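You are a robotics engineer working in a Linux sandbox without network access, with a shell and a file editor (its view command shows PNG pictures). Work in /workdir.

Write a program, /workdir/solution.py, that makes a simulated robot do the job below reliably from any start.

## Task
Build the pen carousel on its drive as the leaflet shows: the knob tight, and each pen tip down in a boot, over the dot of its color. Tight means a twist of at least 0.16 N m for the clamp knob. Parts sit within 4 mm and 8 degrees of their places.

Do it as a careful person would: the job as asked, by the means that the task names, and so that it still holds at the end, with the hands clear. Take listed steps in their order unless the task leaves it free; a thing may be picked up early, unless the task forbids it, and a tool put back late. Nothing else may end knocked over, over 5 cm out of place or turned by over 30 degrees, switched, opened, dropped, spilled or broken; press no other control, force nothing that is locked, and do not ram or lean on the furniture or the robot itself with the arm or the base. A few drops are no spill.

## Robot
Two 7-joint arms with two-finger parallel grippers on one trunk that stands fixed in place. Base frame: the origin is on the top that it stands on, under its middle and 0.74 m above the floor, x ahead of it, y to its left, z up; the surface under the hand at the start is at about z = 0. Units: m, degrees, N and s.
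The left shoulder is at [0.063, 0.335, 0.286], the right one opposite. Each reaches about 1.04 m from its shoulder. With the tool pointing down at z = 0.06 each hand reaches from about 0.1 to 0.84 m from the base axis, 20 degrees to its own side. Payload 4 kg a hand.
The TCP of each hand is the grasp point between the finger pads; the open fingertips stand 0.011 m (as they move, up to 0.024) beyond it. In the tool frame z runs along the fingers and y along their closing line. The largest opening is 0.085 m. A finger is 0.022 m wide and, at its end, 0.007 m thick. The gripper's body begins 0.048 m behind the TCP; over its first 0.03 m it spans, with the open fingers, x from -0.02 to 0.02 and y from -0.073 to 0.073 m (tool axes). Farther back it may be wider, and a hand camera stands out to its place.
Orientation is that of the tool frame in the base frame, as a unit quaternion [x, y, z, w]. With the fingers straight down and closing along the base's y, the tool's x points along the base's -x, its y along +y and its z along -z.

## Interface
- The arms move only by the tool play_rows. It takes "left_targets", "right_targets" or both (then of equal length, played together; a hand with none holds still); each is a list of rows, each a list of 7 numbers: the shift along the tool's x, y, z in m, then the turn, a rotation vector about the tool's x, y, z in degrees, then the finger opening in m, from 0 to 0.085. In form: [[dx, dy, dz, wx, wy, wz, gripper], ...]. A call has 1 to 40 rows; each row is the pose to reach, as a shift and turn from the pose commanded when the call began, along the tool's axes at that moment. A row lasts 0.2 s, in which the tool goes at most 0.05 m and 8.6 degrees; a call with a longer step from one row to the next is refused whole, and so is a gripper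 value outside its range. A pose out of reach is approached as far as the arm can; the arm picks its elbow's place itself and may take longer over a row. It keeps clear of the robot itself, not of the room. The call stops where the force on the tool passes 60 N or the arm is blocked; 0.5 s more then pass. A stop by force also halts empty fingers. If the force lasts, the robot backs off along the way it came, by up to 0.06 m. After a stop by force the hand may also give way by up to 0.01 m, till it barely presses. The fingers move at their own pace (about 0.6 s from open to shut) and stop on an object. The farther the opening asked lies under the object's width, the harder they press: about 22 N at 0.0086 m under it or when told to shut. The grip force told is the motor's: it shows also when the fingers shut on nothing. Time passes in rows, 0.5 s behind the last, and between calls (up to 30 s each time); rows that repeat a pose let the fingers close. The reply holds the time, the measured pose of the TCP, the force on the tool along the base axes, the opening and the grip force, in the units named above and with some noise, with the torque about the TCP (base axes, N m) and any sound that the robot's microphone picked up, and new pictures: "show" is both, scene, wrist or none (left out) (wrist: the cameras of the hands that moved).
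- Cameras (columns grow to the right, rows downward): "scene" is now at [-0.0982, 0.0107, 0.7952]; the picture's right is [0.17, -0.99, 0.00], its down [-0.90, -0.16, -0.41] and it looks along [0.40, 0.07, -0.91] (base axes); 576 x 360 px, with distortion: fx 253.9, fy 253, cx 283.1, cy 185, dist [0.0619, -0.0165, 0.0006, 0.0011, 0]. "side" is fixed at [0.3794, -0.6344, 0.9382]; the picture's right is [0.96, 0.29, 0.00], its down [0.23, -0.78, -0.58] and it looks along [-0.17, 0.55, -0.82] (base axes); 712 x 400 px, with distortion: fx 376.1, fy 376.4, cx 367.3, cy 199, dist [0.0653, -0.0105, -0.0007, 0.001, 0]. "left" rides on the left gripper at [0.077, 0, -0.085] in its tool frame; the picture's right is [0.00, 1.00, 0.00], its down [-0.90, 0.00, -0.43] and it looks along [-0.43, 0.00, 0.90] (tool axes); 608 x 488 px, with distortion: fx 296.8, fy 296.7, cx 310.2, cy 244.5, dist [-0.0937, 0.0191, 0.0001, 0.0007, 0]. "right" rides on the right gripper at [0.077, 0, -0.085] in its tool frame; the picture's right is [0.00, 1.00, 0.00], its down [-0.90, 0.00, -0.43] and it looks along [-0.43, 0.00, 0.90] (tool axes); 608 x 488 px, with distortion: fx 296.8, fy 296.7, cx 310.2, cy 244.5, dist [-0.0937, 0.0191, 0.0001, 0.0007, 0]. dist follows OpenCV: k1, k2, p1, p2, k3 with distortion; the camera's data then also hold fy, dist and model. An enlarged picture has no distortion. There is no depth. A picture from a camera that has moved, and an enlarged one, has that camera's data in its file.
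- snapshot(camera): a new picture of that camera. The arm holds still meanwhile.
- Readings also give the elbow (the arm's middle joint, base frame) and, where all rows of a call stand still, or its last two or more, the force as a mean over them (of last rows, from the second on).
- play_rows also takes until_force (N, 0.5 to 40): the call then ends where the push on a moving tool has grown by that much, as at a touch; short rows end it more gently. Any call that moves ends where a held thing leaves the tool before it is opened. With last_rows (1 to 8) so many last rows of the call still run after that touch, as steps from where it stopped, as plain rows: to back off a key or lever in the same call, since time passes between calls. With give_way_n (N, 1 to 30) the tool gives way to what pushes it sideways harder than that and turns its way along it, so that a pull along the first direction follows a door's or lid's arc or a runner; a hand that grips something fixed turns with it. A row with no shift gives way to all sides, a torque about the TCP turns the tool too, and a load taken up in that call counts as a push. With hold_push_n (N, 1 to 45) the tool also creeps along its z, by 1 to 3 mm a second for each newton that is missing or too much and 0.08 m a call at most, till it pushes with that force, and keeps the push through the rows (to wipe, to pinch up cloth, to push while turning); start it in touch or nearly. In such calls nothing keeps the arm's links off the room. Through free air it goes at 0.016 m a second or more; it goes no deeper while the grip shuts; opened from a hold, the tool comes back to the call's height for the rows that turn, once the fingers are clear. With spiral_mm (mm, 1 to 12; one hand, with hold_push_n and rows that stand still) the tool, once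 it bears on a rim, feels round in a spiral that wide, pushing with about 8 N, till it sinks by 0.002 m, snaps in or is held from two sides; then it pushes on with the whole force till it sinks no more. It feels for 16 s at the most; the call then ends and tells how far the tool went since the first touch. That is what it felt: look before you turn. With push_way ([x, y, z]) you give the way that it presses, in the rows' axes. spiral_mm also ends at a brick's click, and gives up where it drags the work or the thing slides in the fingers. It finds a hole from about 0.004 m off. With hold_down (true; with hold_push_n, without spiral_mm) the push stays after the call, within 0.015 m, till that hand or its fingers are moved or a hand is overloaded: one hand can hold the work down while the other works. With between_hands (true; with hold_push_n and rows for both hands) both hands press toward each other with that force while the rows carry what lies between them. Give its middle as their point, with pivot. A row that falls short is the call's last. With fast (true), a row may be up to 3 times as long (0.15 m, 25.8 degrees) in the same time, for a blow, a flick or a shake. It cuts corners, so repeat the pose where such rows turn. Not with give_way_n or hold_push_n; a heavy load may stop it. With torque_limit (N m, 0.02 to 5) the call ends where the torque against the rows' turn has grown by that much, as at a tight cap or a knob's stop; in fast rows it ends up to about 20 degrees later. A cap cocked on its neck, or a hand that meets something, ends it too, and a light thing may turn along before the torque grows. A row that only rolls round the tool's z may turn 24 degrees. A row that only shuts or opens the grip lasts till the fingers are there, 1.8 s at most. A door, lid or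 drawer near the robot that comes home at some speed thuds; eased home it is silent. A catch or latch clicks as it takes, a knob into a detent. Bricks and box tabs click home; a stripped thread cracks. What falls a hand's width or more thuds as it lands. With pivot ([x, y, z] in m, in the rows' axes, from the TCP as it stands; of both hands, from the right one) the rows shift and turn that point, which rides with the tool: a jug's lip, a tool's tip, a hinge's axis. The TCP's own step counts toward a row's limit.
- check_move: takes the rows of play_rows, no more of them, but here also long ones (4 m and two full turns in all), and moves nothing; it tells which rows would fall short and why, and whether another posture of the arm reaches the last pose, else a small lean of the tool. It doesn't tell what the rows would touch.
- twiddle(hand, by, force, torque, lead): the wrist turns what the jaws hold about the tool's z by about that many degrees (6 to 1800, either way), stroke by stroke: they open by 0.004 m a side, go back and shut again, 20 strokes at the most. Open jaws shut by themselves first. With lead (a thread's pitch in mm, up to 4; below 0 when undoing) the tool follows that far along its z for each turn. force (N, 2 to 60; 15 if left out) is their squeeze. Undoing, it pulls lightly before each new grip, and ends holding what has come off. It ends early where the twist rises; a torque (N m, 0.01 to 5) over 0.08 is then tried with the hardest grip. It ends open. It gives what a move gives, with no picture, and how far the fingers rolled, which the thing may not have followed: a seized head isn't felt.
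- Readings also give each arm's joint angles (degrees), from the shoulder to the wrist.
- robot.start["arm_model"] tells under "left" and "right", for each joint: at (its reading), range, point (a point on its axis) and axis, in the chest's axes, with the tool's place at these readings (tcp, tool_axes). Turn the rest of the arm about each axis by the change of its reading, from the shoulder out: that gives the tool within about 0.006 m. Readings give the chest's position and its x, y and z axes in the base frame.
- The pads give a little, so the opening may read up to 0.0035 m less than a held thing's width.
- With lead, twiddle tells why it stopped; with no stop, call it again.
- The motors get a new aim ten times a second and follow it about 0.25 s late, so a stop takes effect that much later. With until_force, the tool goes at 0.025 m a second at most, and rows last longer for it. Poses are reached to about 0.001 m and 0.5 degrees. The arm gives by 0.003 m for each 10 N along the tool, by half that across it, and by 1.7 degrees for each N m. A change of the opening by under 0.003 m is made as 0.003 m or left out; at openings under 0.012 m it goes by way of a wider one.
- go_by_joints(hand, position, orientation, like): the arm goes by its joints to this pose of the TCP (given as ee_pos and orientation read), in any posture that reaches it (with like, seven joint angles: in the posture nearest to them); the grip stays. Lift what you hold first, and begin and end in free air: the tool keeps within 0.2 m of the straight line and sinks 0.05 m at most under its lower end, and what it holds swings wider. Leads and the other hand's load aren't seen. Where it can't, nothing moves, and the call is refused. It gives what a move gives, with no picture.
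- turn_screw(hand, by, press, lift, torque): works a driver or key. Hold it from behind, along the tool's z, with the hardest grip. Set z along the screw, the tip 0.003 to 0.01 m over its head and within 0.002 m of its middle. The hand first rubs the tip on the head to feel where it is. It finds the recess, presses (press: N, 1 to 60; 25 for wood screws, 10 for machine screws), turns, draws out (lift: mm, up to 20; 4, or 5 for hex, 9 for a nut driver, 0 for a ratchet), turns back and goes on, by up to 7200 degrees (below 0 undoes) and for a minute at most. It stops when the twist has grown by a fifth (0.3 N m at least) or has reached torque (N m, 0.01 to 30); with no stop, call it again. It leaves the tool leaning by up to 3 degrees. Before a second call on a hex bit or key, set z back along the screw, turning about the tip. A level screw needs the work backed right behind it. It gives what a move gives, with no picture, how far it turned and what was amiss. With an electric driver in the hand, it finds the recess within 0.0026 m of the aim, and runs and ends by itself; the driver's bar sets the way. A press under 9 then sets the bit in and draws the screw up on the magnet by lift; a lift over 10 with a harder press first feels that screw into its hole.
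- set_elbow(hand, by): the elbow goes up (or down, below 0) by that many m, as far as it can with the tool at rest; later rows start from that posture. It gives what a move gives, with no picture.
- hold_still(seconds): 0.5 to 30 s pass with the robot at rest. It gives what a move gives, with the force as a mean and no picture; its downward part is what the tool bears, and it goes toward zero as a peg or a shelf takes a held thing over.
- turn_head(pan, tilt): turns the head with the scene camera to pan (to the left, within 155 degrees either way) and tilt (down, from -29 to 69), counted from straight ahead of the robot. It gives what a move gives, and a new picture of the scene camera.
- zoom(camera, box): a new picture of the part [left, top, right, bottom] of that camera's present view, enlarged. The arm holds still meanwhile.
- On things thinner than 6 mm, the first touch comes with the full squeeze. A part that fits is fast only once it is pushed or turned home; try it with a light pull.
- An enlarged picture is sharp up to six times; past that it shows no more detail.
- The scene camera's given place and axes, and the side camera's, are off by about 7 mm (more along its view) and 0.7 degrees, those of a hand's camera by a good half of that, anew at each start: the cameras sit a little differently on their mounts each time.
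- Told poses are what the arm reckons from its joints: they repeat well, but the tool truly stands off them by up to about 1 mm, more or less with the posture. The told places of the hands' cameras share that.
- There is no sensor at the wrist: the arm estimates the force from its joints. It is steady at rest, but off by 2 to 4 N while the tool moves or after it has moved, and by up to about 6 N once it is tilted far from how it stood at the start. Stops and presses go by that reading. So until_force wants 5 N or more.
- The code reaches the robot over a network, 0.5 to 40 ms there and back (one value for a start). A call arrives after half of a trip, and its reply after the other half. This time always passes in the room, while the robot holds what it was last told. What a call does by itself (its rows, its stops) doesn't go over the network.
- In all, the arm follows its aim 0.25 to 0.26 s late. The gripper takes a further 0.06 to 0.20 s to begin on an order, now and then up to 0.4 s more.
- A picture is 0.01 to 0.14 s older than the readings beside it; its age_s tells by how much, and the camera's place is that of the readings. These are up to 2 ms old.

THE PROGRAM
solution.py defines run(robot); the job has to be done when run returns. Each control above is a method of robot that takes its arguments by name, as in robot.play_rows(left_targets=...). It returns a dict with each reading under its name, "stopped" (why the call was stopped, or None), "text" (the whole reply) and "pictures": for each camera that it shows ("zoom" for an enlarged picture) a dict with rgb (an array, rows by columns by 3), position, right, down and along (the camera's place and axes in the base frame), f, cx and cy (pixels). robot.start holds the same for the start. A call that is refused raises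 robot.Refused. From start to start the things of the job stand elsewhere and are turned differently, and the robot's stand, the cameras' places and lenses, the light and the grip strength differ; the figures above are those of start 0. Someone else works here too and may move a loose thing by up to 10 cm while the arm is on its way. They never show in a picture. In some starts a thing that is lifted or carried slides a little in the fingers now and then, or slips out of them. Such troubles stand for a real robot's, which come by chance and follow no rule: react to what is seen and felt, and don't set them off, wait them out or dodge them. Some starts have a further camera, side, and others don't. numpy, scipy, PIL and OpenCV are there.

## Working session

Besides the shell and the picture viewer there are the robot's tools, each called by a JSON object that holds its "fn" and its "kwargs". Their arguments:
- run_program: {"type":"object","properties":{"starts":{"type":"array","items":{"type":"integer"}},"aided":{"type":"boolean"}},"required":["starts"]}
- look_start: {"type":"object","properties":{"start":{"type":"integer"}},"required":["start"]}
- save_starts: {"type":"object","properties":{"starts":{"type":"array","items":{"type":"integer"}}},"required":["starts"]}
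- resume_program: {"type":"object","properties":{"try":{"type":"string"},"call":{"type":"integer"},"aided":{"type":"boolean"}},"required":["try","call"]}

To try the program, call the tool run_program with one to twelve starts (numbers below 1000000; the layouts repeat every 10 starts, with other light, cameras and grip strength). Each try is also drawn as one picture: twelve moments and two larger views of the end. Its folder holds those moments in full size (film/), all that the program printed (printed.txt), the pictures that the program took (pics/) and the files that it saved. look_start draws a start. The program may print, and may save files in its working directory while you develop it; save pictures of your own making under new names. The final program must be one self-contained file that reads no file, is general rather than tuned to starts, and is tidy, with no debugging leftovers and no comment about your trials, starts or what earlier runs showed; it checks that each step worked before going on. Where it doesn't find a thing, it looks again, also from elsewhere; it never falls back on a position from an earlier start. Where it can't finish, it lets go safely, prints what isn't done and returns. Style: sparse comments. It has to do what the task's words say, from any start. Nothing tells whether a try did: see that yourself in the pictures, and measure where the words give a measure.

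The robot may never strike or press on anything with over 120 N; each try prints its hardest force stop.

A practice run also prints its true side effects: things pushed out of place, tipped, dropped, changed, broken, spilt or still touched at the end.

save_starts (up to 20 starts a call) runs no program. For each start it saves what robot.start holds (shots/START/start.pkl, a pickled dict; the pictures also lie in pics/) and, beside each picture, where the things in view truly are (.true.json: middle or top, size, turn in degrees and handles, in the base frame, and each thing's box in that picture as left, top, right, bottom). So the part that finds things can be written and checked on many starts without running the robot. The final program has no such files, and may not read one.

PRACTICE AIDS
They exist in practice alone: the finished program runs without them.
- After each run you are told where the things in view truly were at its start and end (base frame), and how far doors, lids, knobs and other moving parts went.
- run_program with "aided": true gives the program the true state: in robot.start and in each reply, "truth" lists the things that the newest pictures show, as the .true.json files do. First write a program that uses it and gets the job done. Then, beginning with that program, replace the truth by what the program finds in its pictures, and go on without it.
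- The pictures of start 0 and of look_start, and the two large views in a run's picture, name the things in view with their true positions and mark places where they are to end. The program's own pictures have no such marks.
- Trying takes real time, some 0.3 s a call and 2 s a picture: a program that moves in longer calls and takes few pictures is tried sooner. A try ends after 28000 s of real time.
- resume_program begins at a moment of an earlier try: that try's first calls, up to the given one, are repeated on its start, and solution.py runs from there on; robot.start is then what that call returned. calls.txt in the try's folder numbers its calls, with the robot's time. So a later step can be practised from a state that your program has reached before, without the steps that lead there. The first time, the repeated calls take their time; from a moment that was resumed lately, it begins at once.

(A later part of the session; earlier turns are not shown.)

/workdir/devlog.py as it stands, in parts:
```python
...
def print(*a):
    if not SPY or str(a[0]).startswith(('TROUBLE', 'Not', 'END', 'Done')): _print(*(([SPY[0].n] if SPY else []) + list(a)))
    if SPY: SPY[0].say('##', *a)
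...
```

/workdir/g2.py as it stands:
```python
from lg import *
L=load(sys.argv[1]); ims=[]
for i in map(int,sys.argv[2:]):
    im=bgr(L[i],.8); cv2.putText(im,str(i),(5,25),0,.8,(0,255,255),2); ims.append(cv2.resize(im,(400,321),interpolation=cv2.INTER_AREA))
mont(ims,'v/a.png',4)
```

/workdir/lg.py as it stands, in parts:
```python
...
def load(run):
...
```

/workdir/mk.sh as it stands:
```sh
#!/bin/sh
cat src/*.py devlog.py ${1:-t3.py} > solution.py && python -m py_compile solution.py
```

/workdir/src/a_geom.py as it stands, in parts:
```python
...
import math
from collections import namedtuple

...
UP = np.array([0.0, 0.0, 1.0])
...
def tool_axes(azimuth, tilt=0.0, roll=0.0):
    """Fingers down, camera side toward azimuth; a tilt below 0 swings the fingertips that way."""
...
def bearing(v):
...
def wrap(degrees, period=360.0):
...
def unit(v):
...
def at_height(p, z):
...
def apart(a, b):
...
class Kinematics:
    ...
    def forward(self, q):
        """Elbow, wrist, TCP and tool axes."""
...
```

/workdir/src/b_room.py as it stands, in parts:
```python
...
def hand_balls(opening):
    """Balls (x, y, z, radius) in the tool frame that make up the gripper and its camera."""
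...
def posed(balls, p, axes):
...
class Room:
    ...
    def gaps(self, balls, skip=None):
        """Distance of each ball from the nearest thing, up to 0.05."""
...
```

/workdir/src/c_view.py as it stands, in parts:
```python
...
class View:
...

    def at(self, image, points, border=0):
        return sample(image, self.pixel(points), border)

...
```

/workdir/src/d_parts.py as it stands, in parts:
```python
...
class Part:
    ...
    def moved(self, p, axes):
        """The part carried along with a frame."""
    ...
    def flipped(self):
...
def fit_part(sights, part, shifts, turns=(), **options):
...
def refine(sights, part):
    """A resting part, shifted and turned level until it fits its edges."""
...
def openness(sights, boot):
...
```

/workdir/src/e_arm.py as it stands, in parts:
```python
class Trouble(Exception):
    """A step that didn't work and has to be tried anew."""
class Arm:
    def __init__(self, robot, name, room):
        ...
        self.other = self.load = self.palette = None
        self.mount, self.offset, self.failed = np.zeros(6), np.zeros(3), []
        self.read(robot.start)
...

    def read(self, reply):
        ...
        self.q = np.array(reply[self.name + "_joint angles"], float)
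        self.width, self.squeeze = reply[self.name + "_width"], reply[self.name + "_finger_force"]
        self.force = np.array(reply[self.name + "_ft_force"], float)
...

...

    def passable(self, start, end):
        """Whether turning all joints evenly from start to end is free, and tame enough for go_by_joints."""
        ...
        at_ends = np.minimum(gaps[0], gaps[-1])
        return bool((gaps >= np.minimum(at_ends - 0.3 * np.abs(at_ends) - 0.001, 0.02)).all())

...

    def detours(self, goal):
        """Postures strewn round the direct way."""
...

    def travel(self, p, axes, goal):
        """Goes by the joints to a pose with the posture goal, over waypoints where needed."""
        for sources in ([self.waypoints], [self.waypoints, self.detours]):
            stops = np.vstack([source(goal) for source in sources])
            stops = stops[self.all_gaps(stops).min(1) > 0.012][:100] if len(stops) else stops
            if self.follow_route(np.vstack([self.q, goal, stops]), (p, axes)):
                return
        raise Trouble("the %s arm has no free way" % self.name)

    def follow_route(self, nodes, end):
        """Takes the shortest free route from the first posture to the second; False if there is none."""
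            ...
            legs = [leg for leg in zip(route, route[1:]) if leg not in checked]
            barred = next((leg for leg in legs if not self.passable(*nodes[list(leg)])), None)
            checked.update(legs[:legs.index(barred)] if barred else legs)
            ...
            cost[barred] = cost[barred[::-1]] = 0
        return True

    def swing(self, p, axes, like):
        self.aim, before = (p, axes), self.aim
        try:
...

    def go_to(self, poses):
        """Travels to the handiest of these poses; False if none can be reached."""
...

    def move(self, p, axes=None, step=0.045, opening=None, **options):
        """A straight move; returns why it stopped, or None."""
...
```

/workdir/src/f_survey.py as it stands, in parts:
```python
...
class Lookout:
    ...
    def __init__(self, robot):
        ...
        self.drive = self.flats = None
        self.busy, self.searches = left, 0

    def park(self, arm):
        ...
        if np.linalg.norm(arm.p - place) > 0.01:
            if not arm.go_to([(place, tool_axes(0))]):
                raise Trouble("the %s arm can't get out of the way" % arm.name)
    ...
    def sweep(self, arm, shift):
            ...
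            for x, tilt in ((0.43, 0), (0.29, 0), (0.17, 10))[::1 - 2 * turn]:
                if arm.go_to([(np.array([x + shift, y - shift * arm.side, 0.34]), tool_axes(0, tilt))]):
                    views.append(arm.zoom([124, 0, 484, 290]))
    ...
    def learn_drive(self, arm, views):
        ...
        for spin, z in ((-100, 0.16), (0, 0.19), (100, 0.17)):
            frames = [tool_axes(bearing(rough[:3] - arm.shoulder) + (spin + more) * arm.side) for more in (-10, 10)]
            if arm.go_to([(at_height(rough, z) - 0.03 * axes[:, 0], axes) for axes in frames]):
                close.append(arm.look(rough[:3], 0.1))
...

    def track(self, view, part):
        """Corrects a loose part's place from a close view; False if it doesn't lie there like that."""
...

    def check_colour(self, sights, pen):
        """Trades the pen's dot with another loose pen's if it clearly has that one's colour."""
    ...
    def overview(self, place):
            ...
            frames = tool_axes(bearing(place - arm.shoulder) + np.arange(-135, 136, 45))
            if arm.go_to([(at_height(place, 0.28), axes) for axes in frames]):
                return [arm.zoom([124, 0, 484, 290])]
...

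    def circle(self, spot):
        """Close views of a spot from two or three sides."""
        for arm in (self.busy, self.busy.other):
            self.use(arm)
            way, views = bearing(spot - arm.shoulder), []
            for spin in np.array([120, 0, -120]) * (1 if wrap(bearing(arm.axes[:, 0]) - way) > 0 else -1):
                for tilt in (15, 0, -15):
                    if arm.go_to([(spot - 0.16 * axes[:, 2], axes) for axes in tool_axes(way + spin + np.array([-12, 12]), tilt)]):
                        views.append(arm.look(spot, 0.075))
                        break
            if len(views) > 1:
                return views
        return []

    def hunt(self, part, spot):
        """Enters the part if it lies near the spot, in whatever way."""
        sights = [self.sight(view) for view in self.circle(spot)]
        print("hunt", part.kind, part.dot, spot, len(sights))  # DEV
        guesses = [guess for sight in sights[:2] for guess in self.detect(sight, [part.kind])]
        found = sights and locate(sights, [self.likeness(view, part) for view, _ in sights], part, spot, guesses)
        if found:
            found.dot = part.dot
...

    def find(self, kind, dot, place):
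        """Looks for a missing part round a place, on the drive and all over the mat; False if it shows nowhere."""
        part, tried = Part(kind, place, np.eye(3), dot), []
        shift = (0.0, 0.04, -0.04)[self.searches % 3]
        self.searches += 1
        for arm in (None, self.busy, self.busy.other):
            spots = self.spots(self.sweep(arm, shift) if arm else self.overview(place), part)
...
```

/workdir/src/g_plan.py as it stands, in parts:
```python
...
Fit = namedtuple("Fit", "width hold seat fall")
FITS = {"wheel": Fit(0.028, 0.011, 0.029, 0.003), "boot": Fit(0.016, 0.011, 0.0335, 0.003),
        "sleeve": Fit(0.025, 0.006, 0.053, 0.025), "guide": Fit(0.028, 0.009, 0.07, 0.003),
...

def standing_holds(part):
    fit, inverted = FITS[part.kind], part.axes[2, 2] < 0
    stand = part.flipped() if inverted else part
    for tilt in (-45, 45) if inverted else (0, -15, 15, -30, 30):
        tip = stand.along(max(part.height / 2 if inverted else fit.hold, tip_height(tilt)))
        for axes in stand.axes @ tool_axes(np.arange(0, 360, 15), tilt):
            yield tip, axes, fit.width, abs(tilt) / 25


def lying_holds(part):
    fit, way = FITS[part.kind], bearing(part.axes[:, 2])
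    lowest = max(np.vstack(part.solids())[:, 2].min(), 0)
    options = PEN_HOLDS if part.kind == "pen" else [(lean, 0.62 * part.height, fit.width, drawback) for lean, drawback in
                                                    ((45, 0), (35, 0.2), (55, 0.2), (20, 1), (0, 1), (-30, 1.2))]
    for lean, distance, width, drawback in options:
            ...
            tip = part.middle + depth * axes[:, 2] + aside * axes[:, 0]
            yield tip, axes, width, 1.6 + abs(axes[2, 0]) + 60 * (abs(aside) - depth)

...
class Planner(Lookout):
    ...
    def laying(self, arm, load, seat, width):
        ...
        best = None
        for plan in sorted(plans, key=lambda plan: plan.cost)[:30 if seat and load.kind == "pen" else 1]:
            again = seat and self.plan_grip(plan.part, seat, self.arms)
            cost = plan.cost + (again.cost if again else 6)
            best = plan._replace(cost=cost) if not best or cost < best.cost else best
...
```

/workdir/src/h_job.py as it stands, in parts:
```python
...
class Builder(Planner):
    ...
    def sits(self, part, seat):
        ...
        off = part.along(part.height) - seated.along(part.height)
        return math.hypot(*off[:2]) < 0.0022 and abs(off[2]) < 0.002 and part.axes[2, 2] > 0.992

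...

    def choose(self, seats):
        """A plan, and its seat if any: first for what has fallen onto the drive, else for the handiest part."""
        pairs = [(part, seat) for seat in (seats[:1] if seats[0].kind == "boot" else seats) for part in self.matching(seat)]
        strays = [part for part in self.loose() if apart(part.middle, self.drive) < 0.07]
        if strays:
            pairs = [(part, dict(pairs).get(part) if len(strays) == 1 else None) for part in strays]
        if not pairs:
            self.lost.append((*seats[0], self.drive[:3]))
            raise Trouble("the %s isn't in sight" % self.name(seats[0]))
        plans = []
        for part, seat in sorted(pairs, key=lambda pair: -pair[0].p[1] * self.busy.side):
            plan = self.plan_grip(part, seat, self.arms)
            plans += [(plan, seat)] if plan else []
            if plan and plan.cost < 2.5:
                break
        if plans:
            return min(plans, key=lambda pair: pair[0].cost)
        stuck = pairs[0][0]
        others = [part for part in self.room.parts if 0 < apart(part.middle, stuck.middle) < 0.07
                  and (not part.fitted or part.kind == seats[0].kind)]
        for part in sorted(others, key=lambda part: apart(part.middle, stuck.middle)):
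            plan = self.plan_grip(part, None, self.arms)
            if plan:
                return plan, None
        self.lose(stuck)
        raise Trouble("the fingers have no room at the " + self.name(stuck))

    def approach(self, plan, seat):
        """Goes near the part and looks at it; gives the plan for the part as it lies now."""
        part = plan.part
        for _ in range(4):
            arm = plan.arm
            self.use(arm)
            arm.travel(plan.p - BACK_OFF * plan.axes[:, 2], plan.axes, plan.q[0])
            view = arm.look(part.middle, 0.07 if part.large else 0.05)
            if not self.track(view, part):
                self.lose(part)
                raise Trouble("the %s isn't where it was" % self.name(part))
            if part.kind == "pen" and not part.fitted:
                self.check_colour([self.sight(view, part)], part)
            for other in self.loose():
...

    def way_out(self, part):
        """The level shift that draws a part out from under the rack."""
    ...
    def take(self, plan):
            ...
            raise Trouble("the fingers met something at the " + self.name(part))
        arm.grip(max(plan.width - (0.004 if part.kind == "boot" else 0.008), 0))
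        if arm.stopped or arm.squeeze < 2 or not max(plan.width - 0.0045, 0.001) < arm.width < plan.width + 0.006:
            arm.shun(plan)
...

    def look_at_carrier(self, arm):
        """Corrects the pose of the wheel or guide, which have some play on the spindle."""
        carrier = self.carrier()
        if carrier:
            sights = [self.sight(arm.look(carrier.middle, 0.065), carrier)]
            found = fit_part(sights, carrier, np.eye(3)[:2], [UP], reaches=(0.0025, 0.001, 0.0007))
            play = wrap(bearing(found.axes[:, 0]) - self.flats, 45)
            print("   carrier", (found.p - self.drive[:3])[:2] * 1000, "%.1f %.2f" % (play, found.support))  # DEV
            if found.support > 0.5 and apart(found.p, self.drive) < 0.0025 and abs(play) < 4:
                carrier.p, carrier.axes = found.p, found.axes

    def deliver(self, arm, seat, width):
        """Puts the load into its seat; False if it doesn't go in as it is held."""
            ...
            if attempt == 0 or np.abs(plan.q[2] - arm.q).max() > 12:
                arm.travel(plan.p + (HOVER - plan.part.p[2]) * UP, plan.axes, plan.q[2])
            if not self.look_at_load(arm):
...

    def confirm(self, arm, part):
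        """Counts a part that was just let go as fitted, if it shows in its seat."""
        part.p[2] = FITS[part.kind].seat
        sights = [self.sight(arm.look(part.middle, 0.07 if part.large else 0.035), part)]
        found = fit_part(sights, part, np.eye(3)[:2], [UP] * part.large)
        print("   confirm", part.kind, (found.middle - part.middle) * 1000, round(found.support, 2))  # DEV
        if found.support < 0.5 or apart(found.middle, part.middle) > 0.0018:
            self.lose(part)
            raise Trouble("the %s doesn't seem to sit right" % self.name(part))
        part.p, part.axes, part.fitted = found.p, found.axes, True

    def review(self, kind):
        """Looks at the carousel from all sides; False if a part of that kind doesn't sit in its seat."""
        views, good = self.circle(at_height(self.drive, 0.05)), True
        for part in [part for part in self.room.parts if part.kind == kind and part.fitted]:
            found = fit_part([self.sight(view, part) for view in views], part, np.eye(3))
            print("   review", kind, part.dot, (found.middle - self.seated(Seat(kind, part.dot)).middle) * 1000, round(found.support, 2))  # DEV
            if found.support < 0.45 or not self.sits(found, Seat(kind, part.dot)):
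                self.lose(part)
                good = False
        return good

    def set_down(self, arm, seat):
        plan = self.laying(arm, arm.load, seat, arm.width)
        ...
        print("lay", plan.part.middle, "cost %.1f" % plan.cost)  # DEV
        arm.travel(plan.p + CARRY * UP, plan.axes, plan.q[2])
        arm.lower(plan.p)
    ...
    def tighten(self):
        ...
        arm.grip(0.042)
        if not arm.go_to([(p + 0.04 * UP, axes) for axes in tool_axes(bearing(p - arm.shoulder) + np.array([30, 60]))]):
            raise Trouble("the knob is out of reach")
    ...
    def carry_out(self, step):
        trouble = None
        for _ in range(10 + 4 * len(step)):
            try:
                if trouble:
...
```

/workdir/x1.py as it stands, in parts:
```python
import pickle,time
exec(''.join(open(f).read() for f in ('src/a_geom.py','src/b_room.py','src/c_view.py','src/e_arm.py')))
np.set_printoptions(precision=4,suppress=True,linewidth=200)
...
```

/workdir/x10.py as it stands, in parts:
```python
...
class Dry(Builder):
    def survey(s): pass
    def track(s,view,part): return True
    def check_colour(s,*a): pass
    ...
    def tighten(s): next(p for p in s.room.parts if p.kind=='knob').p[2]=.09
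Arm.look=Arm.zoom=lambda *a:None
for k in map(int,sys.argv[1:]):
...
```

```bash
cd /workdir && python - <<'E'
import re
def sub(f,a,b,cnt=1):
    s=open(f).read(); assert s.count(a)>=1,(f,a); open(f,'w').write(s.replace(a,b,cnt))
def between(f,a,b,new):
    s=open(f).read(); i=s.index(a); j=s.index(b,i); open(f,'w').write(s[:i]+new+s[j:])
E_='src/e_arm.py'; F='src/f_survey.py'; G='src/g_plan.py'; H='src/h_job.py'; C='src/c_view.py'
sub('src/a_geom.py','from collections import namedtuple','from collections import deque, namedtuple')
sub(C,'''    def at(self, image, points, border=0):''','''    def across(self, point):
        """The two directions in which a shift of that point shows."""
        ray = unit(point - self.place)
        side = unit(np.cross(self.axes[:, 1], ray))
        return np.array([side, np.cross(ray, side)])

    def at(self, image, points, border=0):''')
sub(E_,"self.mount, self.offset, self.failed = np.zeros(6), np.zeros(3), []","self.mount, self.offset, self.failed, self.trail = np.zeros(6), np.zeros(3), [], deque(maxlen=16)")
sub(E_,'''        self.width, self.squeeze =''','''        self.trail.append(self.q)
        self.width, self.squeeze =''')
sub(E_,"def passable(self, start, end):","def passable(self, start, end, margin):")
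sub(E_,"- 0.001, 0.02)).all())","- 0.001, margin)).all())")
between(E_,"    def travel(","    def follow_route",'''    def travel(self, p, axes, goal):
        """Goes by the joints to a pose with the posture goal, over waypoints where needed; False if there is no way."""
        for strewn, margin in ((0, 0.02), (400, 0.02), (400, 0.007)):
            stops = np.vstack([self.waypoints(goal), self.trail, self.detours(goal, strewn)])
            stops = stops[self.all_gaps(stops).min(1) > 0.6 * margin][:120]
            if self.follow_route(np.vstack([self.q, goal, stops]), (p, axes), margin):
                return True
        return False

''')
between(E_,"    def detours(","    def travel(",'''    def detours(self, goal, count):
        """Postures strewn round the direct way."""
        chance = np.random.default_rng(0)
        along = np.clip(chance.uniform(-0.2, 1.2, (count, 1)), 0, 1)
        q = self.q + along * (goal - self.q) + chance.normal(0, 15, (count, 7))
        low, high = self.kinematics.range.T
        return q[((q > low + 5) & (q < high - 5)).all(1) & (self.kinematics.forward(q)[3][:, 2, 2] < -0.3)]

''')
sub(E_,"def follow_route(self, nodes, end):","def follow_route(self, nodes, end, margin):")
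sub(E_,"self.passable(*nodes[list(leg)])","self.passable(*nodes[list(leg)], margin)")
between(E_,"    def go_to(","    def move(",'''    def go_to(self, p, axes, bonus=0.0):
        """Travels to the handiest of these poses; False if none can be reached."""
        p = np.broadcast_to(p, axes.shape[:-1])
        q, merit = self.posture(p[:, None], axes[:, None])
        free = (merit > 0) & (self.room.gaps(posed(hand_balls(self.opening), p, axes)).min(-1) > 0.01)
        order = np.argsort(np.abs(q[:, 0] - self.q).max(-1) / 300 - merit - bonus)
        return any(self.travel(p[i], axes[i], q[i, 0]) for i in order[free[order]][:3])

    def reach(self, plan, shift, posture):
        """Travels to a plan's pose, shifted."""
        if not self.travel(plan.p + shift, plan.axes, posture):
            self.shun(plan)
            raise Trouble("the %s arm has no free way" % self.name)

''')
sub(F,"arm.go_to([(place, tool_axes(0))])","arm.go_to(place, tool_axes([0]))")
sub(F,"arm.go_to([(np.array([x + shift, y - shift * arm.side, 0.34]), tool_axes(0, tilt))])","arm.go_to([x + shift, y - shift * arm.side, 0.34], tool_axes([0], tilt))")
sub(F,'''            frames = [tool_axes(bearing(rough[:3] - arm.shoulder) + (spin + more) * arm.side) for more in (-10, 10)]
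            if arm.go_to([(at_height(rough, z) - 0.03 * axes[:, 0], axes) for axes in frames]):''','''            frames = tool_axes(bearing(rough[:3] - arm.shoulder) + spin * arm.side + np.array([-10, 10]))
            if arm.go_to(at_height(rough, z) - 0.03 * frames[..., 0], frames):''')
sub(F,"arm.go_to([(at_height(place, 0.28), axes) for axes in frames])","arm.go_to(at_height(place, 0.28), frames)")
between(F,"    def circle(","    def hunt(",'''    def circle(self, spot):
        """Close views of a spot from three sides, or from two if no more can be reached."""
        frames = tool_axes(np.arange(0, 360, 20)[:, None], np.array([15, 0, -20, -45])).reshape(-1, 3, 3)
        places = spot - 0.16 * frames[..., 2]
        rays = unit(places + frames @ LENS - spot)
        lines = spot + rays[:, None] * np.linspace(0.02, 0.2, 10)[:, None]
        barred = (self.room.gaps(np.dstack([lines, 0 * lines[..., 0]])) <= 0).mean(1)
        novelty, views = np.minimum(0.4 + np.linalg.norm(rays[:, :2], axis=1), 0.9), []
        for arm in (self.busy, self.busy.other):
            self.use(arm)
            while len(views) < 3:
                new = novelty > 0.35
                if not arm.go_to(places[new], frames[new], 3 * (novelty - barred)[new]):
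                    break
                views.append(arm.look(spot, 0.075))
                novelty = np.minimum(novelty, np.linalg.norm(rays - unit(views[-1].place - spot), axis=1))
            if len(views) > 1:
                return views
        return []

''')
between(F,"    def track(","    def check_colour(",'''    def track(self, views, part):
        """Corrects a loose part's place from close views; False if it doesn't lie there like that."""
        sights, stands = [self.sight(view, part) for view in views], abs(part.axes[2, 2]) > 0.9
        found = refine(sights, part)
        first = found.support  # DEV
        if found.support < 0.8:
            starts = [part, part.flipped()] if part.kind == "pen" and not stands else [part]
            guesses = [start.moved(0.005 * way, np.eye(3)) for start in starts for way in ROUND[::8]]
            found = max([found] + [refine(sights, guess) for guess in guesses], key=lambda fit: fit.support)
        turned = found.axes[:, 2] @ part.axes[:, 2] < 0
        print("   track", part.kind, (found.middle - part.middle) * 1000, "%.2f" % first, round(found.support, 2), "flipped" * bool(turned), "open %.2f" % openness(sights, found) * (part.kind == "boot"))  # DEV
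        if found.support < (0.8 if turned else 0.6) or apart(found.middle, part.middle) > 0.009:
            return False
        if part.kind == "boot" and stands and openness(sights, found) < 0:
            return False
        part.p, part.axes = found.p, found.axes
        return True

''')
between(F,"    def find(","\n\n\n" if False else "        for arm in (None, self.busy",'''    def find(self, kind, dot, place):
        """Looks for a missing part round a place, on the drive and all over the mat; False if it shows nowhere."""
        part, tried = Part(kind, place, np.eye(3), dot), []
        shift = (0.0, 0.04, -0.04)[self.vain_searches % 3]
''')
s=open(F).read(); s=s.replace('''                        return True
        return False
''','''                        return True
        self.vain_searches += 1
        return False
''') .replace("self.busy, self.searches = left, 0","self.busy, self.vain_searches = left, 0"); open(F,'w').write(s)
# planner
between(G,"def standing_holds","def lying_holds",'''def standing_holds(part):
    fit, inverted = FITS[part.kind], part.axes[2, 2] < 0
    stand = part.flipped() if inverted else part
    leans = [(-45, 0), (45, 0)] if inverted else [(tilt, 0) for tilt in (0, -15, 15, -30, 30)]
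    for tilt, aside in leans + [(0, -0.005), (0, 0.005)]:
        tip = stand.along(max(part.height / 2 if inverted and tilt else fit.hold, tip_height(tilt)))
        for axes in stand.axes @ tool_axes(np.arange(0, 360, 15), tilt):
            yield tip + aside * axes[:, 0], axes, fit.width, abs(tilt) / 25 + abs(aside) * (700 if inverted else 200)


''')
sub(G,"((45, 0), (35, 0.2), (55, 0.2), (20, 1), (0, 1), (-30, 1.2))","((45, 0), (35, 0.2), (55, 0.2), (20, 2), (0, 2), (-30, 2.2))")
sub(G,"            yield tip, axes, width, 1.6 + abs(axes[2, 0]) + 60 * (abs(aside) - depth)","            yield tip, axes, width, (1.6 if part.kind == \"pen\" else 3) + abs(axes[2, 0]) + 60 * (abs(aside) - depth)")
sub(G,'''[:30 if seat and load.kind == "pen" else 1]''','''[:30 if seat and not stands else 1]''')
sub(G,'''"boot": Fit(0.016, 0.011, 0.0335, 0.003)''','''"boot": Fit(0.016, 0.011, 0.0335, 0.0022)''')
sub(G,"cost = plan.cost + (again.cost if again else 6)","cost = plan.cost + (again.cost if again else 12)")
# job
between(H,"    def choose(","    def way_out(",'''    def choose(self, seats):
        """A plan, and its seat if any: first for what has fallen onto the drive, else for the handiest part."""
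        pairs = [(part, seat) for seat in (seats[:1] if seats[0].kind == "boot" else seats) for part in self.matching(seat)]
        strays = [part for part in self.loose() if apart(part.middle, self.drive) < 0.07]
        if strays:
            pairs = [(part, dict(pairs).get(part) if len(strays) == 1 else None) for part in strays]
        if not pairs:
            self.lost.append((*seats[0], self.drive[:3]))
            raise Trouble("the %s isn't in sight" % self.name(seats[0]))
        plans = []
        for part, seat in sorted(pairs, key=lambda pair: -pair[0].p[1] * self.busy.side):
            plan = self.plan_grip(part, seat, self.arms)
            plans += [(plan, seat)] if plan else []
            if plan and plan.cost < 2.5:
                break
        if plans:
            return min(plans, key=lambda pair: pair[0].cost)
        return self.plan_room(pairs[0][0], seats[0].kind if strays else None), None

    def plan_room(self, stuck, kind):
        """A plan to take away a neighbour of a part, loose or of that kind."""
        for part in sorted(self.room.parts, key=lambda part: apart(part.middle, stuck.middle)):
            if 0 < apart(part.middle, stuck.middle) < 0.07 and (not part.fitted or part.kind == kind):
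                plan = self.plan_grip(part, None, self.arms)
                if plan:
                    return plan
        self.lose(stuck)
        raise Trouble("the fingers have no room at the " + self.name(stuck))

    def come_near(self, plan):
        """Goes to where the grip begins; gives the view from there, after one from above if that one is flat."""
        arm, middle, views = plan.arm, plan.part.middle, []
        back, radius = -BACK_OFF * plan.axes[:, 2], 0.07 if plan.part.large else 0.05
        self.use(arm)
        if unit(plan.p + back + plan.axes @ LENS - middle)[2] < 0.7:
            frames = tool_axes(bearing(plan.axes[:, 0]) + np.arange(-90, 91, 30), -15)
            views += [arm.look(middle, radius)] if arm.go_to(middle - 0.14 * frames[..., 2], frames) else []
        arm.reach(plan, back, plan.q[0])
        return views + [arm.look(middle, radius)]

    def approach(self, plan, seat):
        """Goes near the part and looks at it; gives the plan for the part as it lies now."""
        part = plan.part
        for _ in range(4):
            arm, views = plan.arm, self.come_near(plan)
            if not self.track(views, part):
                self.lose(part)
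                raise Trouble("the %s isn't where it was" % self.name(part))
            if part.kind == "pen" and not part.fitted:
                self.check_colour([self.sight(views[0], part)], part)
            for other in self.loose():
                if other is not part and apart(other.middle, part.middle) < 0.04:
                    self.track(views, other)
            plan = self.plan_grip(part, seat, [arm]) or self.plan_grip(part, seat, [arm.other])
            if not plan:
                break
            if plan.arm is arm and np.abs(plan.q[0] - arm.q).max() < 12:
                return plan
        raise Trouble("there is no good grip on the " + self.name(part))

''')
sub(H,'''        arm.grip(max(plan.width - (0.004 if part.kind == "boot" else 0.008), 0))
        if arm.stopped or arm.squeeze < 2 or not max(plan.width - 0.0045, 0.001) < arm.width < plan.width + 0.006:''','''        arm.grip(max(plan.width - 0.008, 0))
        if arm.stopped or arm.squeeze < 2 or not arm.opening + 0.0015 < arm.width < plan.width + 0.006:''')
between(H,"    def look_at_carrier(","    def deliver(",'''    def look_at_carrier(self, arm):
        """Corrects the pose of the wheel or guide, which have some play on the spindle."""
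        carrier = self.carrier()
        if carrier:
            view, centred = arm.look(carrier.middle, 0.065), Part(carrier.kind, at_height(self.drive, carrier.p[2]), carrier.axes)
            found = fit_part([self.sight(view, carrier)], centred, view.across(carrier.middle), [UP], reaches=(0.0025, 0.001, 0.0007))
            play = wrap(bearing(found.axes[:, 0]) - self.flats, 45)
            print("   carrier", (found.p - centred.p) * 1000, "%.1f %.2f" % (play, found.support))  # DEV
            if found.support > 0.5 and apart(found.p, self.drive) < 0.0025 and abs(play) < 4:
                carrier.p, carrier.axes = at_height(found.p, carrier.p[2]), found.axes

''')
sub(H,"arm.travel(plan.p + (HOVER - plan.part.p[2]) * UP, plan.axes, plan.q[2])","arm.reach(plan, (HOVER - plan.part.p[2]) * UP, plan.q[2])")
sub(H,"arm.travel(plan.p + CARRY * UP, plan.axes, plan.q[2])","arm.reach(plan, CARRY * UP, plan.q[2])")
between(H,"    def confirm(","    def set_down(",'''    def confirm(self, arm, part):
        """Counts a part that was just let go as fitted, if it shows in its seat."""
        part.p[2] = FITS[part.kind].seat
        view = arm.look(part.middle, 0.07 if part.large else 0.035)
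        found = fit_part([self.sight(view, part)], part, view.across(part.middle), [UP] * part.large, reaches=(0.003, 0.0015, 0.0007))
        print("   confirm", part.kind, (found.middle - part.middle) * 1000, round(found.support, 2))  # DEV
        if found.support < 0.55 or np.linalg.norm(found.middle - part.middle) > 0.002:
            self.lose(part)
            raise Trouble("the %s doesn't seem to sit right" % self.name(part))
        part.p, part.axes, part.fitted = at_height(found.p, part.p[2]), found.axes, True

    def review(self, kind):
        """Looks at the carousel from all sides; False if a part of that kind doesn't sit in its seat."""
        views, good = self.circle(at_height(self.drive, 0.05)), True
        for part in [part for part in self.room.parts if part.kind == kind and part.fitted]:
            found = fit_part([self.sight(view, part) for view in views], part, np.eye(3))
            print("   review", kind, part.dot, (found.middle - self.seated(Seat(kind, part.dot)).middle) * 1000, round(found.support, 2))  # DEV
            if found.support < 0.5 or not self.sits(found, Seat(kind, part.dot)):
                self.lose(part)
                good = False
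        return good

''')
sub(H,"math.hypot(*off[:2]) < 0.0022 and abs(off[2]) < 0.002 and part.axes[2, 2] > 0.992","math.hypot(*off[:2]) < 0.003 and abs(off[2]) < 0.002 and part.axes[2, 2] > 0.992")
sub(H,"arm.go_to([(p + 0.04 * UP, axes) for axes in tool_axes(bearing(p - arm.shoulder) + np.array([30, 60]))])","arm.go_to(p + 0.04 * UP, tool_axes(bearing(p - arm.shoulder) + np.array([30, 60])))")
sub(H,'''        for _ in range(10 + 4 * len(step)):
            try:''','''        for _ in range(14 + 6 * len(step)):
            if trouble and self.vain_searches > 6:
                break
            try:''')
sub('x10.py',"def track(s,view,part)","def track(s,views,part)")
sub('x10.py',"Arm.look=Arm.zoom=lambda *a:None","Arm.look=Arm.zoom=lambda s,*a:types.SimpleNamespace(place=s.p+s.axes@LENS)")
E
./mk.sh && (timeout 560 python x10.py 7 > v/o7.txt 2>&1 & timeout 560 python x10.py 5 > v/o5.txt 2>&1; wait); tail -n 4 v/o7.txt v/o5.txt; grep TROUBLE v/o7.txt v/o5.txt | head
```

```text
==> v/o7.txt <==
lay [0.39   0.09   0.0122] cost 2.5
take pen 2 right cost 1.4 [0.39   0.09   0.0082] 0.012 0.024 45
   seat Seat(kind='pen', dot=2) fall 3.0 cost 0.6 [ 0. -0. -0.]
layout 7 calls 354 clock 705 cpu 81

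==> v/o5.txt <==
lay [ 0.45  -0.36   0.009] cost 3.4
take pen 3 right cost 2.6 [ 0.45   -0.36    0.0083] 0.012 0.024 35
   seat Seat(kind='pen', dot=3) fall 3.0 cost 1.5 [ 0. -0. -0.]
layout 5 calls 333 clock 659 cpu 82
```

```bash
cd /workdir && sed -i "s/_print(\*((\[SPY\[0\].n\] if SPY else \[\]) + list(a)))/_print(*(([SPY[0].n] if SPY else []) + [str(x).split(';')[0].replace('the held thing left the tool','slip') for x in a if x != 'TROUBLE']))/" devlog.py && grep -n "_print(\*" devlog.py && ./mk.sh
```

```text
15:        _print(*a, file=s.f); s.f.flush()
40:    if not SPY or str(a[0]).startswith(('TROUBLE', 'Not', 'END', 'Done')): _print(*(([SPY[0].n] if SPY else []) + [str(x).split(';')[0].replace('the held thing left the tool','slip') for x in a if x != 'TROUBLE']))
```

{"fn": "run_program", "kwargs": {"starts": [60,61,65,67,68,69], "aided": true}}

```text
start 60: the program ran to its end; ended at 1152 s after 633 calls; force stops 0; side effects: none; picture: runs/017_start60/film.png
truly, at the start (base frame, m): carousel wheel middle [0.402, 0.28, 0.012], turned -96.0 degrees; rubber boot middle [0.392, -0.106, 0.01], turned -179.0 degrees; rubber boot middle [0.278, 0.223, 0.01], turned 129.0 degrees; rubber boot middle [0.204, 0.172, 0.01], turned 59.0 degrees; rubber boot middle [0.088, 0.145, 0.01], turned 167.0 degrees; rubber boot middle [0.504, -0.044, 0.01], turned -12.0 degrees; rubber boot middle [0.363, 0.143, 0.01], turned -75.0 degrees; rubber boot middle [0.26, 0.283, 0.01], turned -19.0 degrees; rubber boot middle [0.205, 0.334, 0.01], turned 7.0 degrees; spacer sleeve middle [0.408, -0.165, 0.009], turned -179.0 degrees; pen guide middle [0.502, -0.292, 0.01], turned 74.0 degrees; black plotter pen middle [0.303, -0.112, 0.007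], turned -82.0 degrees; red plotter pen middle [0.095, -0.148, 0.008], turned 164.0 degrees; green plotter pen middle [0.293, -0.089, 0.007], turned -123.0 degrees; blue plotter pen middle [0.215, 0.068, 0.008], turned 151.0 degrees; purple plotter pen middle [0.141, 0.033, 0.008], turned 95.0 degrees
truly, at the end (base frame, m): carousel wheel middle [0.316, 0.025, 0.041], turned -180.0 degrees; rubber boot middle [0.316, 0.067, 0.043], turned -133.0 degrees; rubber boot middle [0.345, 0.055, 0.043], turned 145.0 degrees; rubber boot middle [0.316, -0.017, 0.043], turned 56.0 degrees; rubber boot middle [0.286, -0.005, 0.043], turned 153.0 degrees; rubber boot middle [0.286, 0.054, 0.043], turned -10.0 degrees; rubber boot middle [0.274, 0.025, 0.043], turned -104.0 degrees; rubber boot middle [0.358, 0.025, 0.043], turned -5.0 degrees; rubber boot middle [0.345, -0.005, 0.043], turned -37.0 degrees; spacer sleeve middle [0.316, 0.025, 0.062], turned -133.0 degrees; pen guide middle [0.316, 0.025, 0.08], turned 180.0 degrees; black plotter pen middle [0.274, 0.025, 0.07], turned -40.0 degrees; red plotter pen middle [0.286, -0.004, 0.07], turned 50.0 degrees; green plotter pen middle [0.316, -0.017, 0.07], turned 47.0 degrees; blue plotter pen middle [0.345, -0.005, 0.07], turned 84.0 degrees; purple plotter pen middle [0.358, 0.025, 0.07], turned -132.0 degrees
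92 stopped in row 5 (right hand): slip
364 the fingers didn't get the green pen
480 the fingers didn't get the black pen

start 61: the program ran to its end; ended at 1274 s after 670 calls; force stops 0; side effects: none; picture: runs/017_start61/film.png
truly, at the start (base frame, m): carousel wheel middle [0.416, 0.243, 0.012], turned -17.0 degrees; rubber boot middle [0.169, 0.156, 0.01], turned -105.0 degrees; rubber boot middle [0.112, 0.211, 0.01], turned -127.0 degrees; rubber boot middle [0.383, 0.049, 0.01], turned 162.0 degrees; rubber boot middle [0.209, 0.309, 0.01], turned 144.0 degrees; rubber boot middle [0.281, -0.126, 0.01], turned 162.0 degrees; rubber boot middle [0.358, 0.393, 0.01], turned 50.0 degrees; rubber boot middle [0.244, 0.217, 0.01], turned 157.0 degrees; rubber boot middle [0.111, 0.066, 0.01], turned -14.0 degrees; spacer sleeve middle [0.411, 0.005, 0.009], turned -43.0 degrees; pen guide middle [0.237, -0.404, 0.01], turned 131.0 degrees; black plotter pen middle [0.155, -0.094, 0.008], turned 88.0 degrees; red plotter pen middle [0.319, -0.243, 0.008], turned -88.0 degrees; green plotter pen middle [0.012, -0.219, 0.008], turned 154.0 degrees; blue plotter pen middle [0.401, -0.041, 0.008], turned -98.0 degrees; purple plotter pen middle [0.289, -0.188, 0.008], turned -59.0 degrees
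truly, at the end (base frame, m): carousel wheel middle [0.266, 0.025, 0.041], turned -91.0 degrees; rubber boot middle [0.266, 0.067, 0.043], turned -120.0 degrees; rubber boot middle [0.265, -0.017, 0.043], turned -156.0 degrees; rubber boot middle [0.224, 0.025, 0.043], turned -168.0 degrees; rubber boot middle [0.295, -0.005, 0.043], turned -112.0 degrees; rubber boot middle [0.237, 0.055, 0.043], turned 130.0 degrees; rubber boot middle [0.296, 0.055, 0.043], turned -56.0 degrees; rubber boot middle [0.308, 0.025, 0.043], turned 157.0 degrees; rubber boot middle [0.236, -0.004, 0.043], turned -29.0 degrees; spacer sleeve middle [0.265, 0.025, 0.062], turned -43.0 degrees; pen guide middle [0.266, 0.025, 0.08], turned -91.0 degrees; black plotter pen middle [0.224, 0.025, 0.07], turned 145.0 degrees; red plotter pen middle [0.236, -0.005, 0.07], turned 146.0 degrees; green plotter pen middle [0.266, -0.017, 0.07], turned -85.0 degrees; blue plotter pen middle [0.296, -0.005, 0.07], turned -152.0 degrees; purple plotter pen middle [0.308, 0.025, 0.07], turned 154.0 degrees
386 the green pen isn't where it was

start 65: the program ran to its end; ended at 1253 s after 570 calls; force stops 0; side effects: none; picture: runs/017_start65/film.png
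truly, at the start (base frame, m): carousel wheel middle [0.341, 0.339, 0.012], turned -149.0 degrees; rubber boot middle [0.452, 0.002, 0.01], turned 173.0 degrees; rubber boot middle [0.459, 0.09, 0.01], turned 163.0 degrees; rubber boot middle [0.168, 0.005, 0.01], turned -9.0 degrees; rubber boot middle [0.386, 0.098, 0.01], turned 28.0 degrees; rubber boot middle [0.292, 0.111, 0.01], turned 165.0 degrees; rubber boot middle [0.522, -0.039, 0.01], turned 159.0 degrees; rubber boot middle [0.435, -0.039, 0.01], turned 3.0 degrees; rubber boot middle [0.149, 0.223, 0.01], turned 70.0 degrees; spacer sleeve middle [0.199, -0.166, 0.009], turned 119.0 degrees; pen guide middle [0.403, -0.289, 0.01], turned -28.0 degrees; black plotter pen middle [0.391, -0.174, 0.008], turned 132.0 degrees; red plotter pen middle [0.209, -0.317, 0.008], turned 8.0 degrees; green plotter pen middle [0.122, -0.02, 0.008], turned -15.0 degrees; blue plotter pen middle [0.134, -0.231, 0.008], turned -35.0 degrees; purple plotter pen middle [0.43, -0.43, 0.008], turned -147.0 degrees
truly, at the end (base frame, m): carousel wheel middle [0.316, -0.025, 0.041], turned 90.0 degrees; rubber boot middle [0.346, -0.055, 0.043], turned 172.0 degrees; rubber boot middle [0.316, 0.017, 0.043], turned 58.0 degrees; rubber boot middle [0.287, 0.005, 0.043], turned 22.0 degrees; rubber boot middle [0.346, 0.005, 0.043], turned 28.0 degrees; rubber boot middle [0.358, -0.025, 0.043], turned -179.0 degrees; rubber boot middle [0.286, -0.055, 0.043], turned -157.0 degrees; rubber boot middle [0.316, -0.068, 0.043], turned 63.0 degrees; rubber boot middle [0.274, -0.026, 0.043], turned 10.0 degrees; spacer sleeve middle [0.316, -0.025, 0.062], turned 147.0 degrees; pen guide middle [0.316, -0.025, 0.08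], turned 2.0 degrees; black plotter pen middle [0.274, -0.027, 0.07], turned 84.0 degrees; red plotter pen middle [0.287, -0.056, 0.07], turned 131.0 degrees; green plotter pen middle [0.317, -0.067, 0.07], turned 175.0 degrees; blue plotter pen middle [0.347, -0.054, 0.07], turned -161.0 degrees; purple plotter pen middle [0.358, -0.024, 0.07], turned -14.0 degrees
298 the fingers didn't get the blue pen
339 the fingers didn't get the orange pen
348 the fingers didn't get the orange pen
355 the fingers didn't get the orange pen
362 the fingers didn't get the orange pen
371 stopped in row 3 (left hand): slip
519 the fingers didn't get the yellow pen
527 stopped in row 3 (right hand): slip

start 67: the program ran to its end; ended at 1612 s after 687 calls; force stops 0; side effects: none; picture: runs/017_start67/film.png
truly, at the start (base frame, m): carousel wheel middle [0.399, 0.086, 0.012], turned -165.0 degrees; rubber boot middle [0.253, 0.246, 0.01], turned 8.0 degrees; rubber boot middle [0.475, -0.06, 0.01], turned -89.0 degrees; rubber boot middle [0.235, 0.048, 0.01], turned 130.0 degrees; rubber boot middle [0.127, 0.039, 0.01], turned -14.0 degrees; rubber boot middle [0.415, -0.202, 0.01], turned 59.0 degrees; rubber boot middle [0.446, -0.022, 0.01], turned 20.0 degrees; rubber boot middle [0.305, 0.194, 0.01], turned -176.0 degrees; rubber boot middle [0.439, 0.222, 0.01], turned 179.0 degrees; spacer sleeve middle [0.345, -0.203, 0.009], turned 18.0 degrees; pen guide middle [0.348, -0.295, 0.01], turned 179.0 degrees; black plotter pen middle [0.379, -0.068, 0.008], turned 50.0 degrees; red plotter pen middle [0.135, -0.159, 0.008], turned 90.0 degrees; green plotter pen middle [0.124, -0.046, 0.008], turned 124.0 degrees; blue plotter pen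 middle [0.018, -0.103, 0.008], turned -58.0 degrees; purple plotter pen middle [0.184, -0.422, 0.007], turned 90.0 degrees
truly, at the end (base frame, m): carousel wheel middle [0.266, -0.075, 0.041], turned 180.0 degrees; rubber boot middle [0.308, -0.075, 0.043], turned -56.0 degrees; rubber boot middle [0.265, -0.117, 0.043], turned -103.0 degrees; rubber boot middle [0.236, -0.045, 0.043], turned 174.0 degrees; rubber boot middle [0.224, -0.075, 0.043], turned 47.0 degrees; rubber boot middle [0.296, -0.105, 0.043], turned 73.0 degrees; rubber boot middle [0.236, -0.104, 0.043], turned 51.0 degrees; rubber boot middle [0.266, -0.033, 0.043], turned 123.0 degrees; rubber boot middle [0.296, -0.046, 0.043], turned 176.0 degrees; spacer sleeve middle [0.266, -0.075, 0.062], turned 34.0 degrees; pen guide middle [0.266, -0.075, 0.08], turned -91.0 degrees; black plotter pen middle [0.224, -0.075, 0.07], turned 32.0 degrees; red plotter pen middle [0.236, -0.104, 0.07], turned 65.0 degrees; green plotter pen middle [0.266, -0.117, 0.07], turned -171.0 degrees; blue plotter pen middle [0.296, -0.105, 0.07], turned -54.0 degrees; purple plotter pen middle [0.308, -0.075, 0.07], turned -177.0 degrees
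59 the fingers didn't get the boot
63 the boot isn't where it was
374 the fingers didn't get the purple pen
383 the fingers didn't get the purple pen
394 stopped (right hand): slip
428 the fingers didn't get the orange pen
433 the orange pen isn't where it was
580 the fingers didn't get the brown pen
584 the brown pen isn't where it was
612 the fingers didn't get the brown pen
629 stopped (left hand): slip

start 68: the program ran to its end; ended at 1304 s after 597 calls; force stops 0; side effects: none; picture: runs/017_start68/film.png
truly, at the start (base frame, m): carousel wheel middle [0.392, 0.195, 0.012], turned 167.0 degrees; rubber boot middle [0.25, 0.142, 0.01], turned -14.0 degrees; rubber boot middle [0.287, 0.295, 0.01], turned -151.0 degrees; rubber boot middle [0.151, 0.227, 0.01], turned 110.0 degrees; rubber boot middle [0.092, 0.125, 0.01], turned -53.0 degrees; rubber boot middle [0.182, -0.047, 0.01], turned 15.0 degrees; rubber boot middle [0.547, 0.161, 0.01], turned 64.0 degrees; rubber boot middle [0.395, 0.049, 0.01], turned 84.0 degrees; rubber boot middle [0.297, 0.074, 0.01], turned 3.0 degrees; spacer sleeve middle [0.525, 0.068, 0.009], turned -142.0 degrees; pen guide middle [0.404, -0.296, 0.01], turned 5.0 degrees; black plotter pen middle [0.25, -0.436, 0.008], turned 79.0 degrees; red plotter pen middle [0.161, -0.111, 0.008], turned -8.0 degrees; green plotter pen middle [0.421, -0.437, 0.008], turned 157.0 degrees; blue plotter pen middle [0.514, -0.277, 0.008], turned -176.0 degrees; purple plotter pen middle [0.097, -0.215, 0.008], turned 92.0 degrees
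truly, at the end (base frame, m): carousel wheel middle [0.316, -0.075, 0.041], turned 90.0 degrees; rubber boot middle [0.316, -0.033, 0.043], turned -129.0 degrees; rubber boot middle [0.358, -0.075, 0.043], turned -138.0 degrees; rubber boot middle [0.346, -0.105, 0.043], turned 118.0 degrees; rubber boot middle [0.286, -0.045, 0.043], turned -127.0 degrees; rubber boot middle [0.274, -0.075, 0.043], turned 15.0 degrees; rubber boot middle [0.346, -0.045, 0.043], turned 64.0 degrees; rubber boot middle [0.286, -0.105, 0.043], turned 99.0 degrees; rubber boot middle [0.316, -0.117, 0.043], turned 3.0 degrees; spacer sleeve middle [0.316, -0.075, 0.062], turned -172.0 degrees; pen guide middle [0.316, -0.075, 0.08], turned 2.0 degrees; black plotter pen middle [0.274, -0.077, 0.07], turned 6.0 degrees; red plotter pen middle [0.288, -0.106, 0.07], turned 65.0 degrees; green plotter pen middle [0.318, -0.117, 0.07], turned -127.0 degrees; blue plotter pen middle [0.347, -0.104, 0.07], turned 166.0 degrees; purple plotter pen middle [0.358, -0.073, 0.07], turned -163.0 degrees
381 the fingers didn't get the blue pen
389 stopped in row 3 (right hand): slip
408 stopped (right hand): slip
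527 the fingers didn't get the black pen
537 stopped in row 3 (right hand): slip

start 69: the program ran to its end; ended at 131 s after 56 calls; force stops 0; side effects: none; picture: runs/017_start69/film.png
truly, at the start (base frame, m): carousel wheel middle [0.466, 0.274, 0.012], turned -86.0 degrees; rubber boot middle [0.253, 0.186, 0.01], turned -47.0 degrees; rubber boot middle [0.433, 0.078, 0.01], turned -55.0 degrees; rubber boot middle [0.353, 0.104, 0.01], turned 38.0 degrees; rubber boot middle [0.295, 0.3, 0.01], turned 9.0 degrees; rubber boot middle [0.287, -0.126, 0.01], turned 14.0 degrees; rubber boot middle [0.358, -0.177, 0.01], turned -98.0 degrees; rubber boot middle [0.213, 0.114, 0.01], turned -35.0 degrees; rubber boot middle [0.201, 0.016, 0.01], turned 41.0 degrees; spacer sleeve middle [0.42, 0.157, 0.009], turned -129.0 degrees; pen guide middle [0.452, -0.418, 0.01], turned -63.0 degrees; black plotter pen middle [0.212, -0.374, 0.008], turned -74.0 degrees; red plotter pen middle [0.374, -0.124, 0.008], turned 52.0 degrees; green plotter pen middle [0.409, -0.073, 0.008], turned 154.0 degrees; blue plotter pen middle [0.481, -0.131, 0.008], turned -21.0 degrees; purple plotter pen middle [0.136, -0.219, 0.008], turned -90.0 degrees
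truly, at the end (base frame, m): carousel wheel middle [0.437, 0.349, 0.012], turned -83.0 degrees; rubber boot middle [0.253, 0.186, 0.01], turned -47.0 degrees; rubber boot middle [0.433, 0.078, 0.01], turned -55.0 degrees; rubber boot middle [0.353, 0.104, 0.01], turned 38.0 degrees; rubber boot middle [0.295, 0.3, 0.01], turned 9.0 degrees; rubber boot middle [0.287, -0.126, 0.01], turned 14.0 degrees; rubber boot middle [0.358, -0.177, 0.01], turned -98.0 degrees; rubber boot middle [0.213, 0.114, 0.01], turned -35.0 degrees; rubber boot middle [0.201, 0.016, 0.01], turned 41.0 degrees; spacer sleeve middle [0.42, 0.157, 0.009], turned -129.0 degrees; pen guide middle [0.452, -0.418, 0.01], turned -63.0 degrees; black plotter pen middle [0.212, -0.374, 0.008], turned -74.0 degrees; red plotter pen middle [0.374, -0.124, 0.008], turned 52.0 degrees; green plotter pen middle [0.409, -0.073, 0.008], turned 154.0 degrees; blue plotter pen middle [0.481, -0.131, 0.008], turned -21.0 degrees; purple plotter pen middle [0.136, -0.219, 0.008], turned -90.0 degrees
44 the fingers didn't get the wheel
47 the wheel isn't where it was
56 END ValueError('cannot reshape array of size 0 into shape (0,2)') [('run', 1751), ('build', 1703), ('carry_out', 1687), ('advance', 1661), ('find', 1215), ('hunt', 1198), ('locate', 722), ('turned_to_fit', 660), ('strength', 657), ('edge_profiles', 597), ('at', 245), ('sample', 206)]
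```

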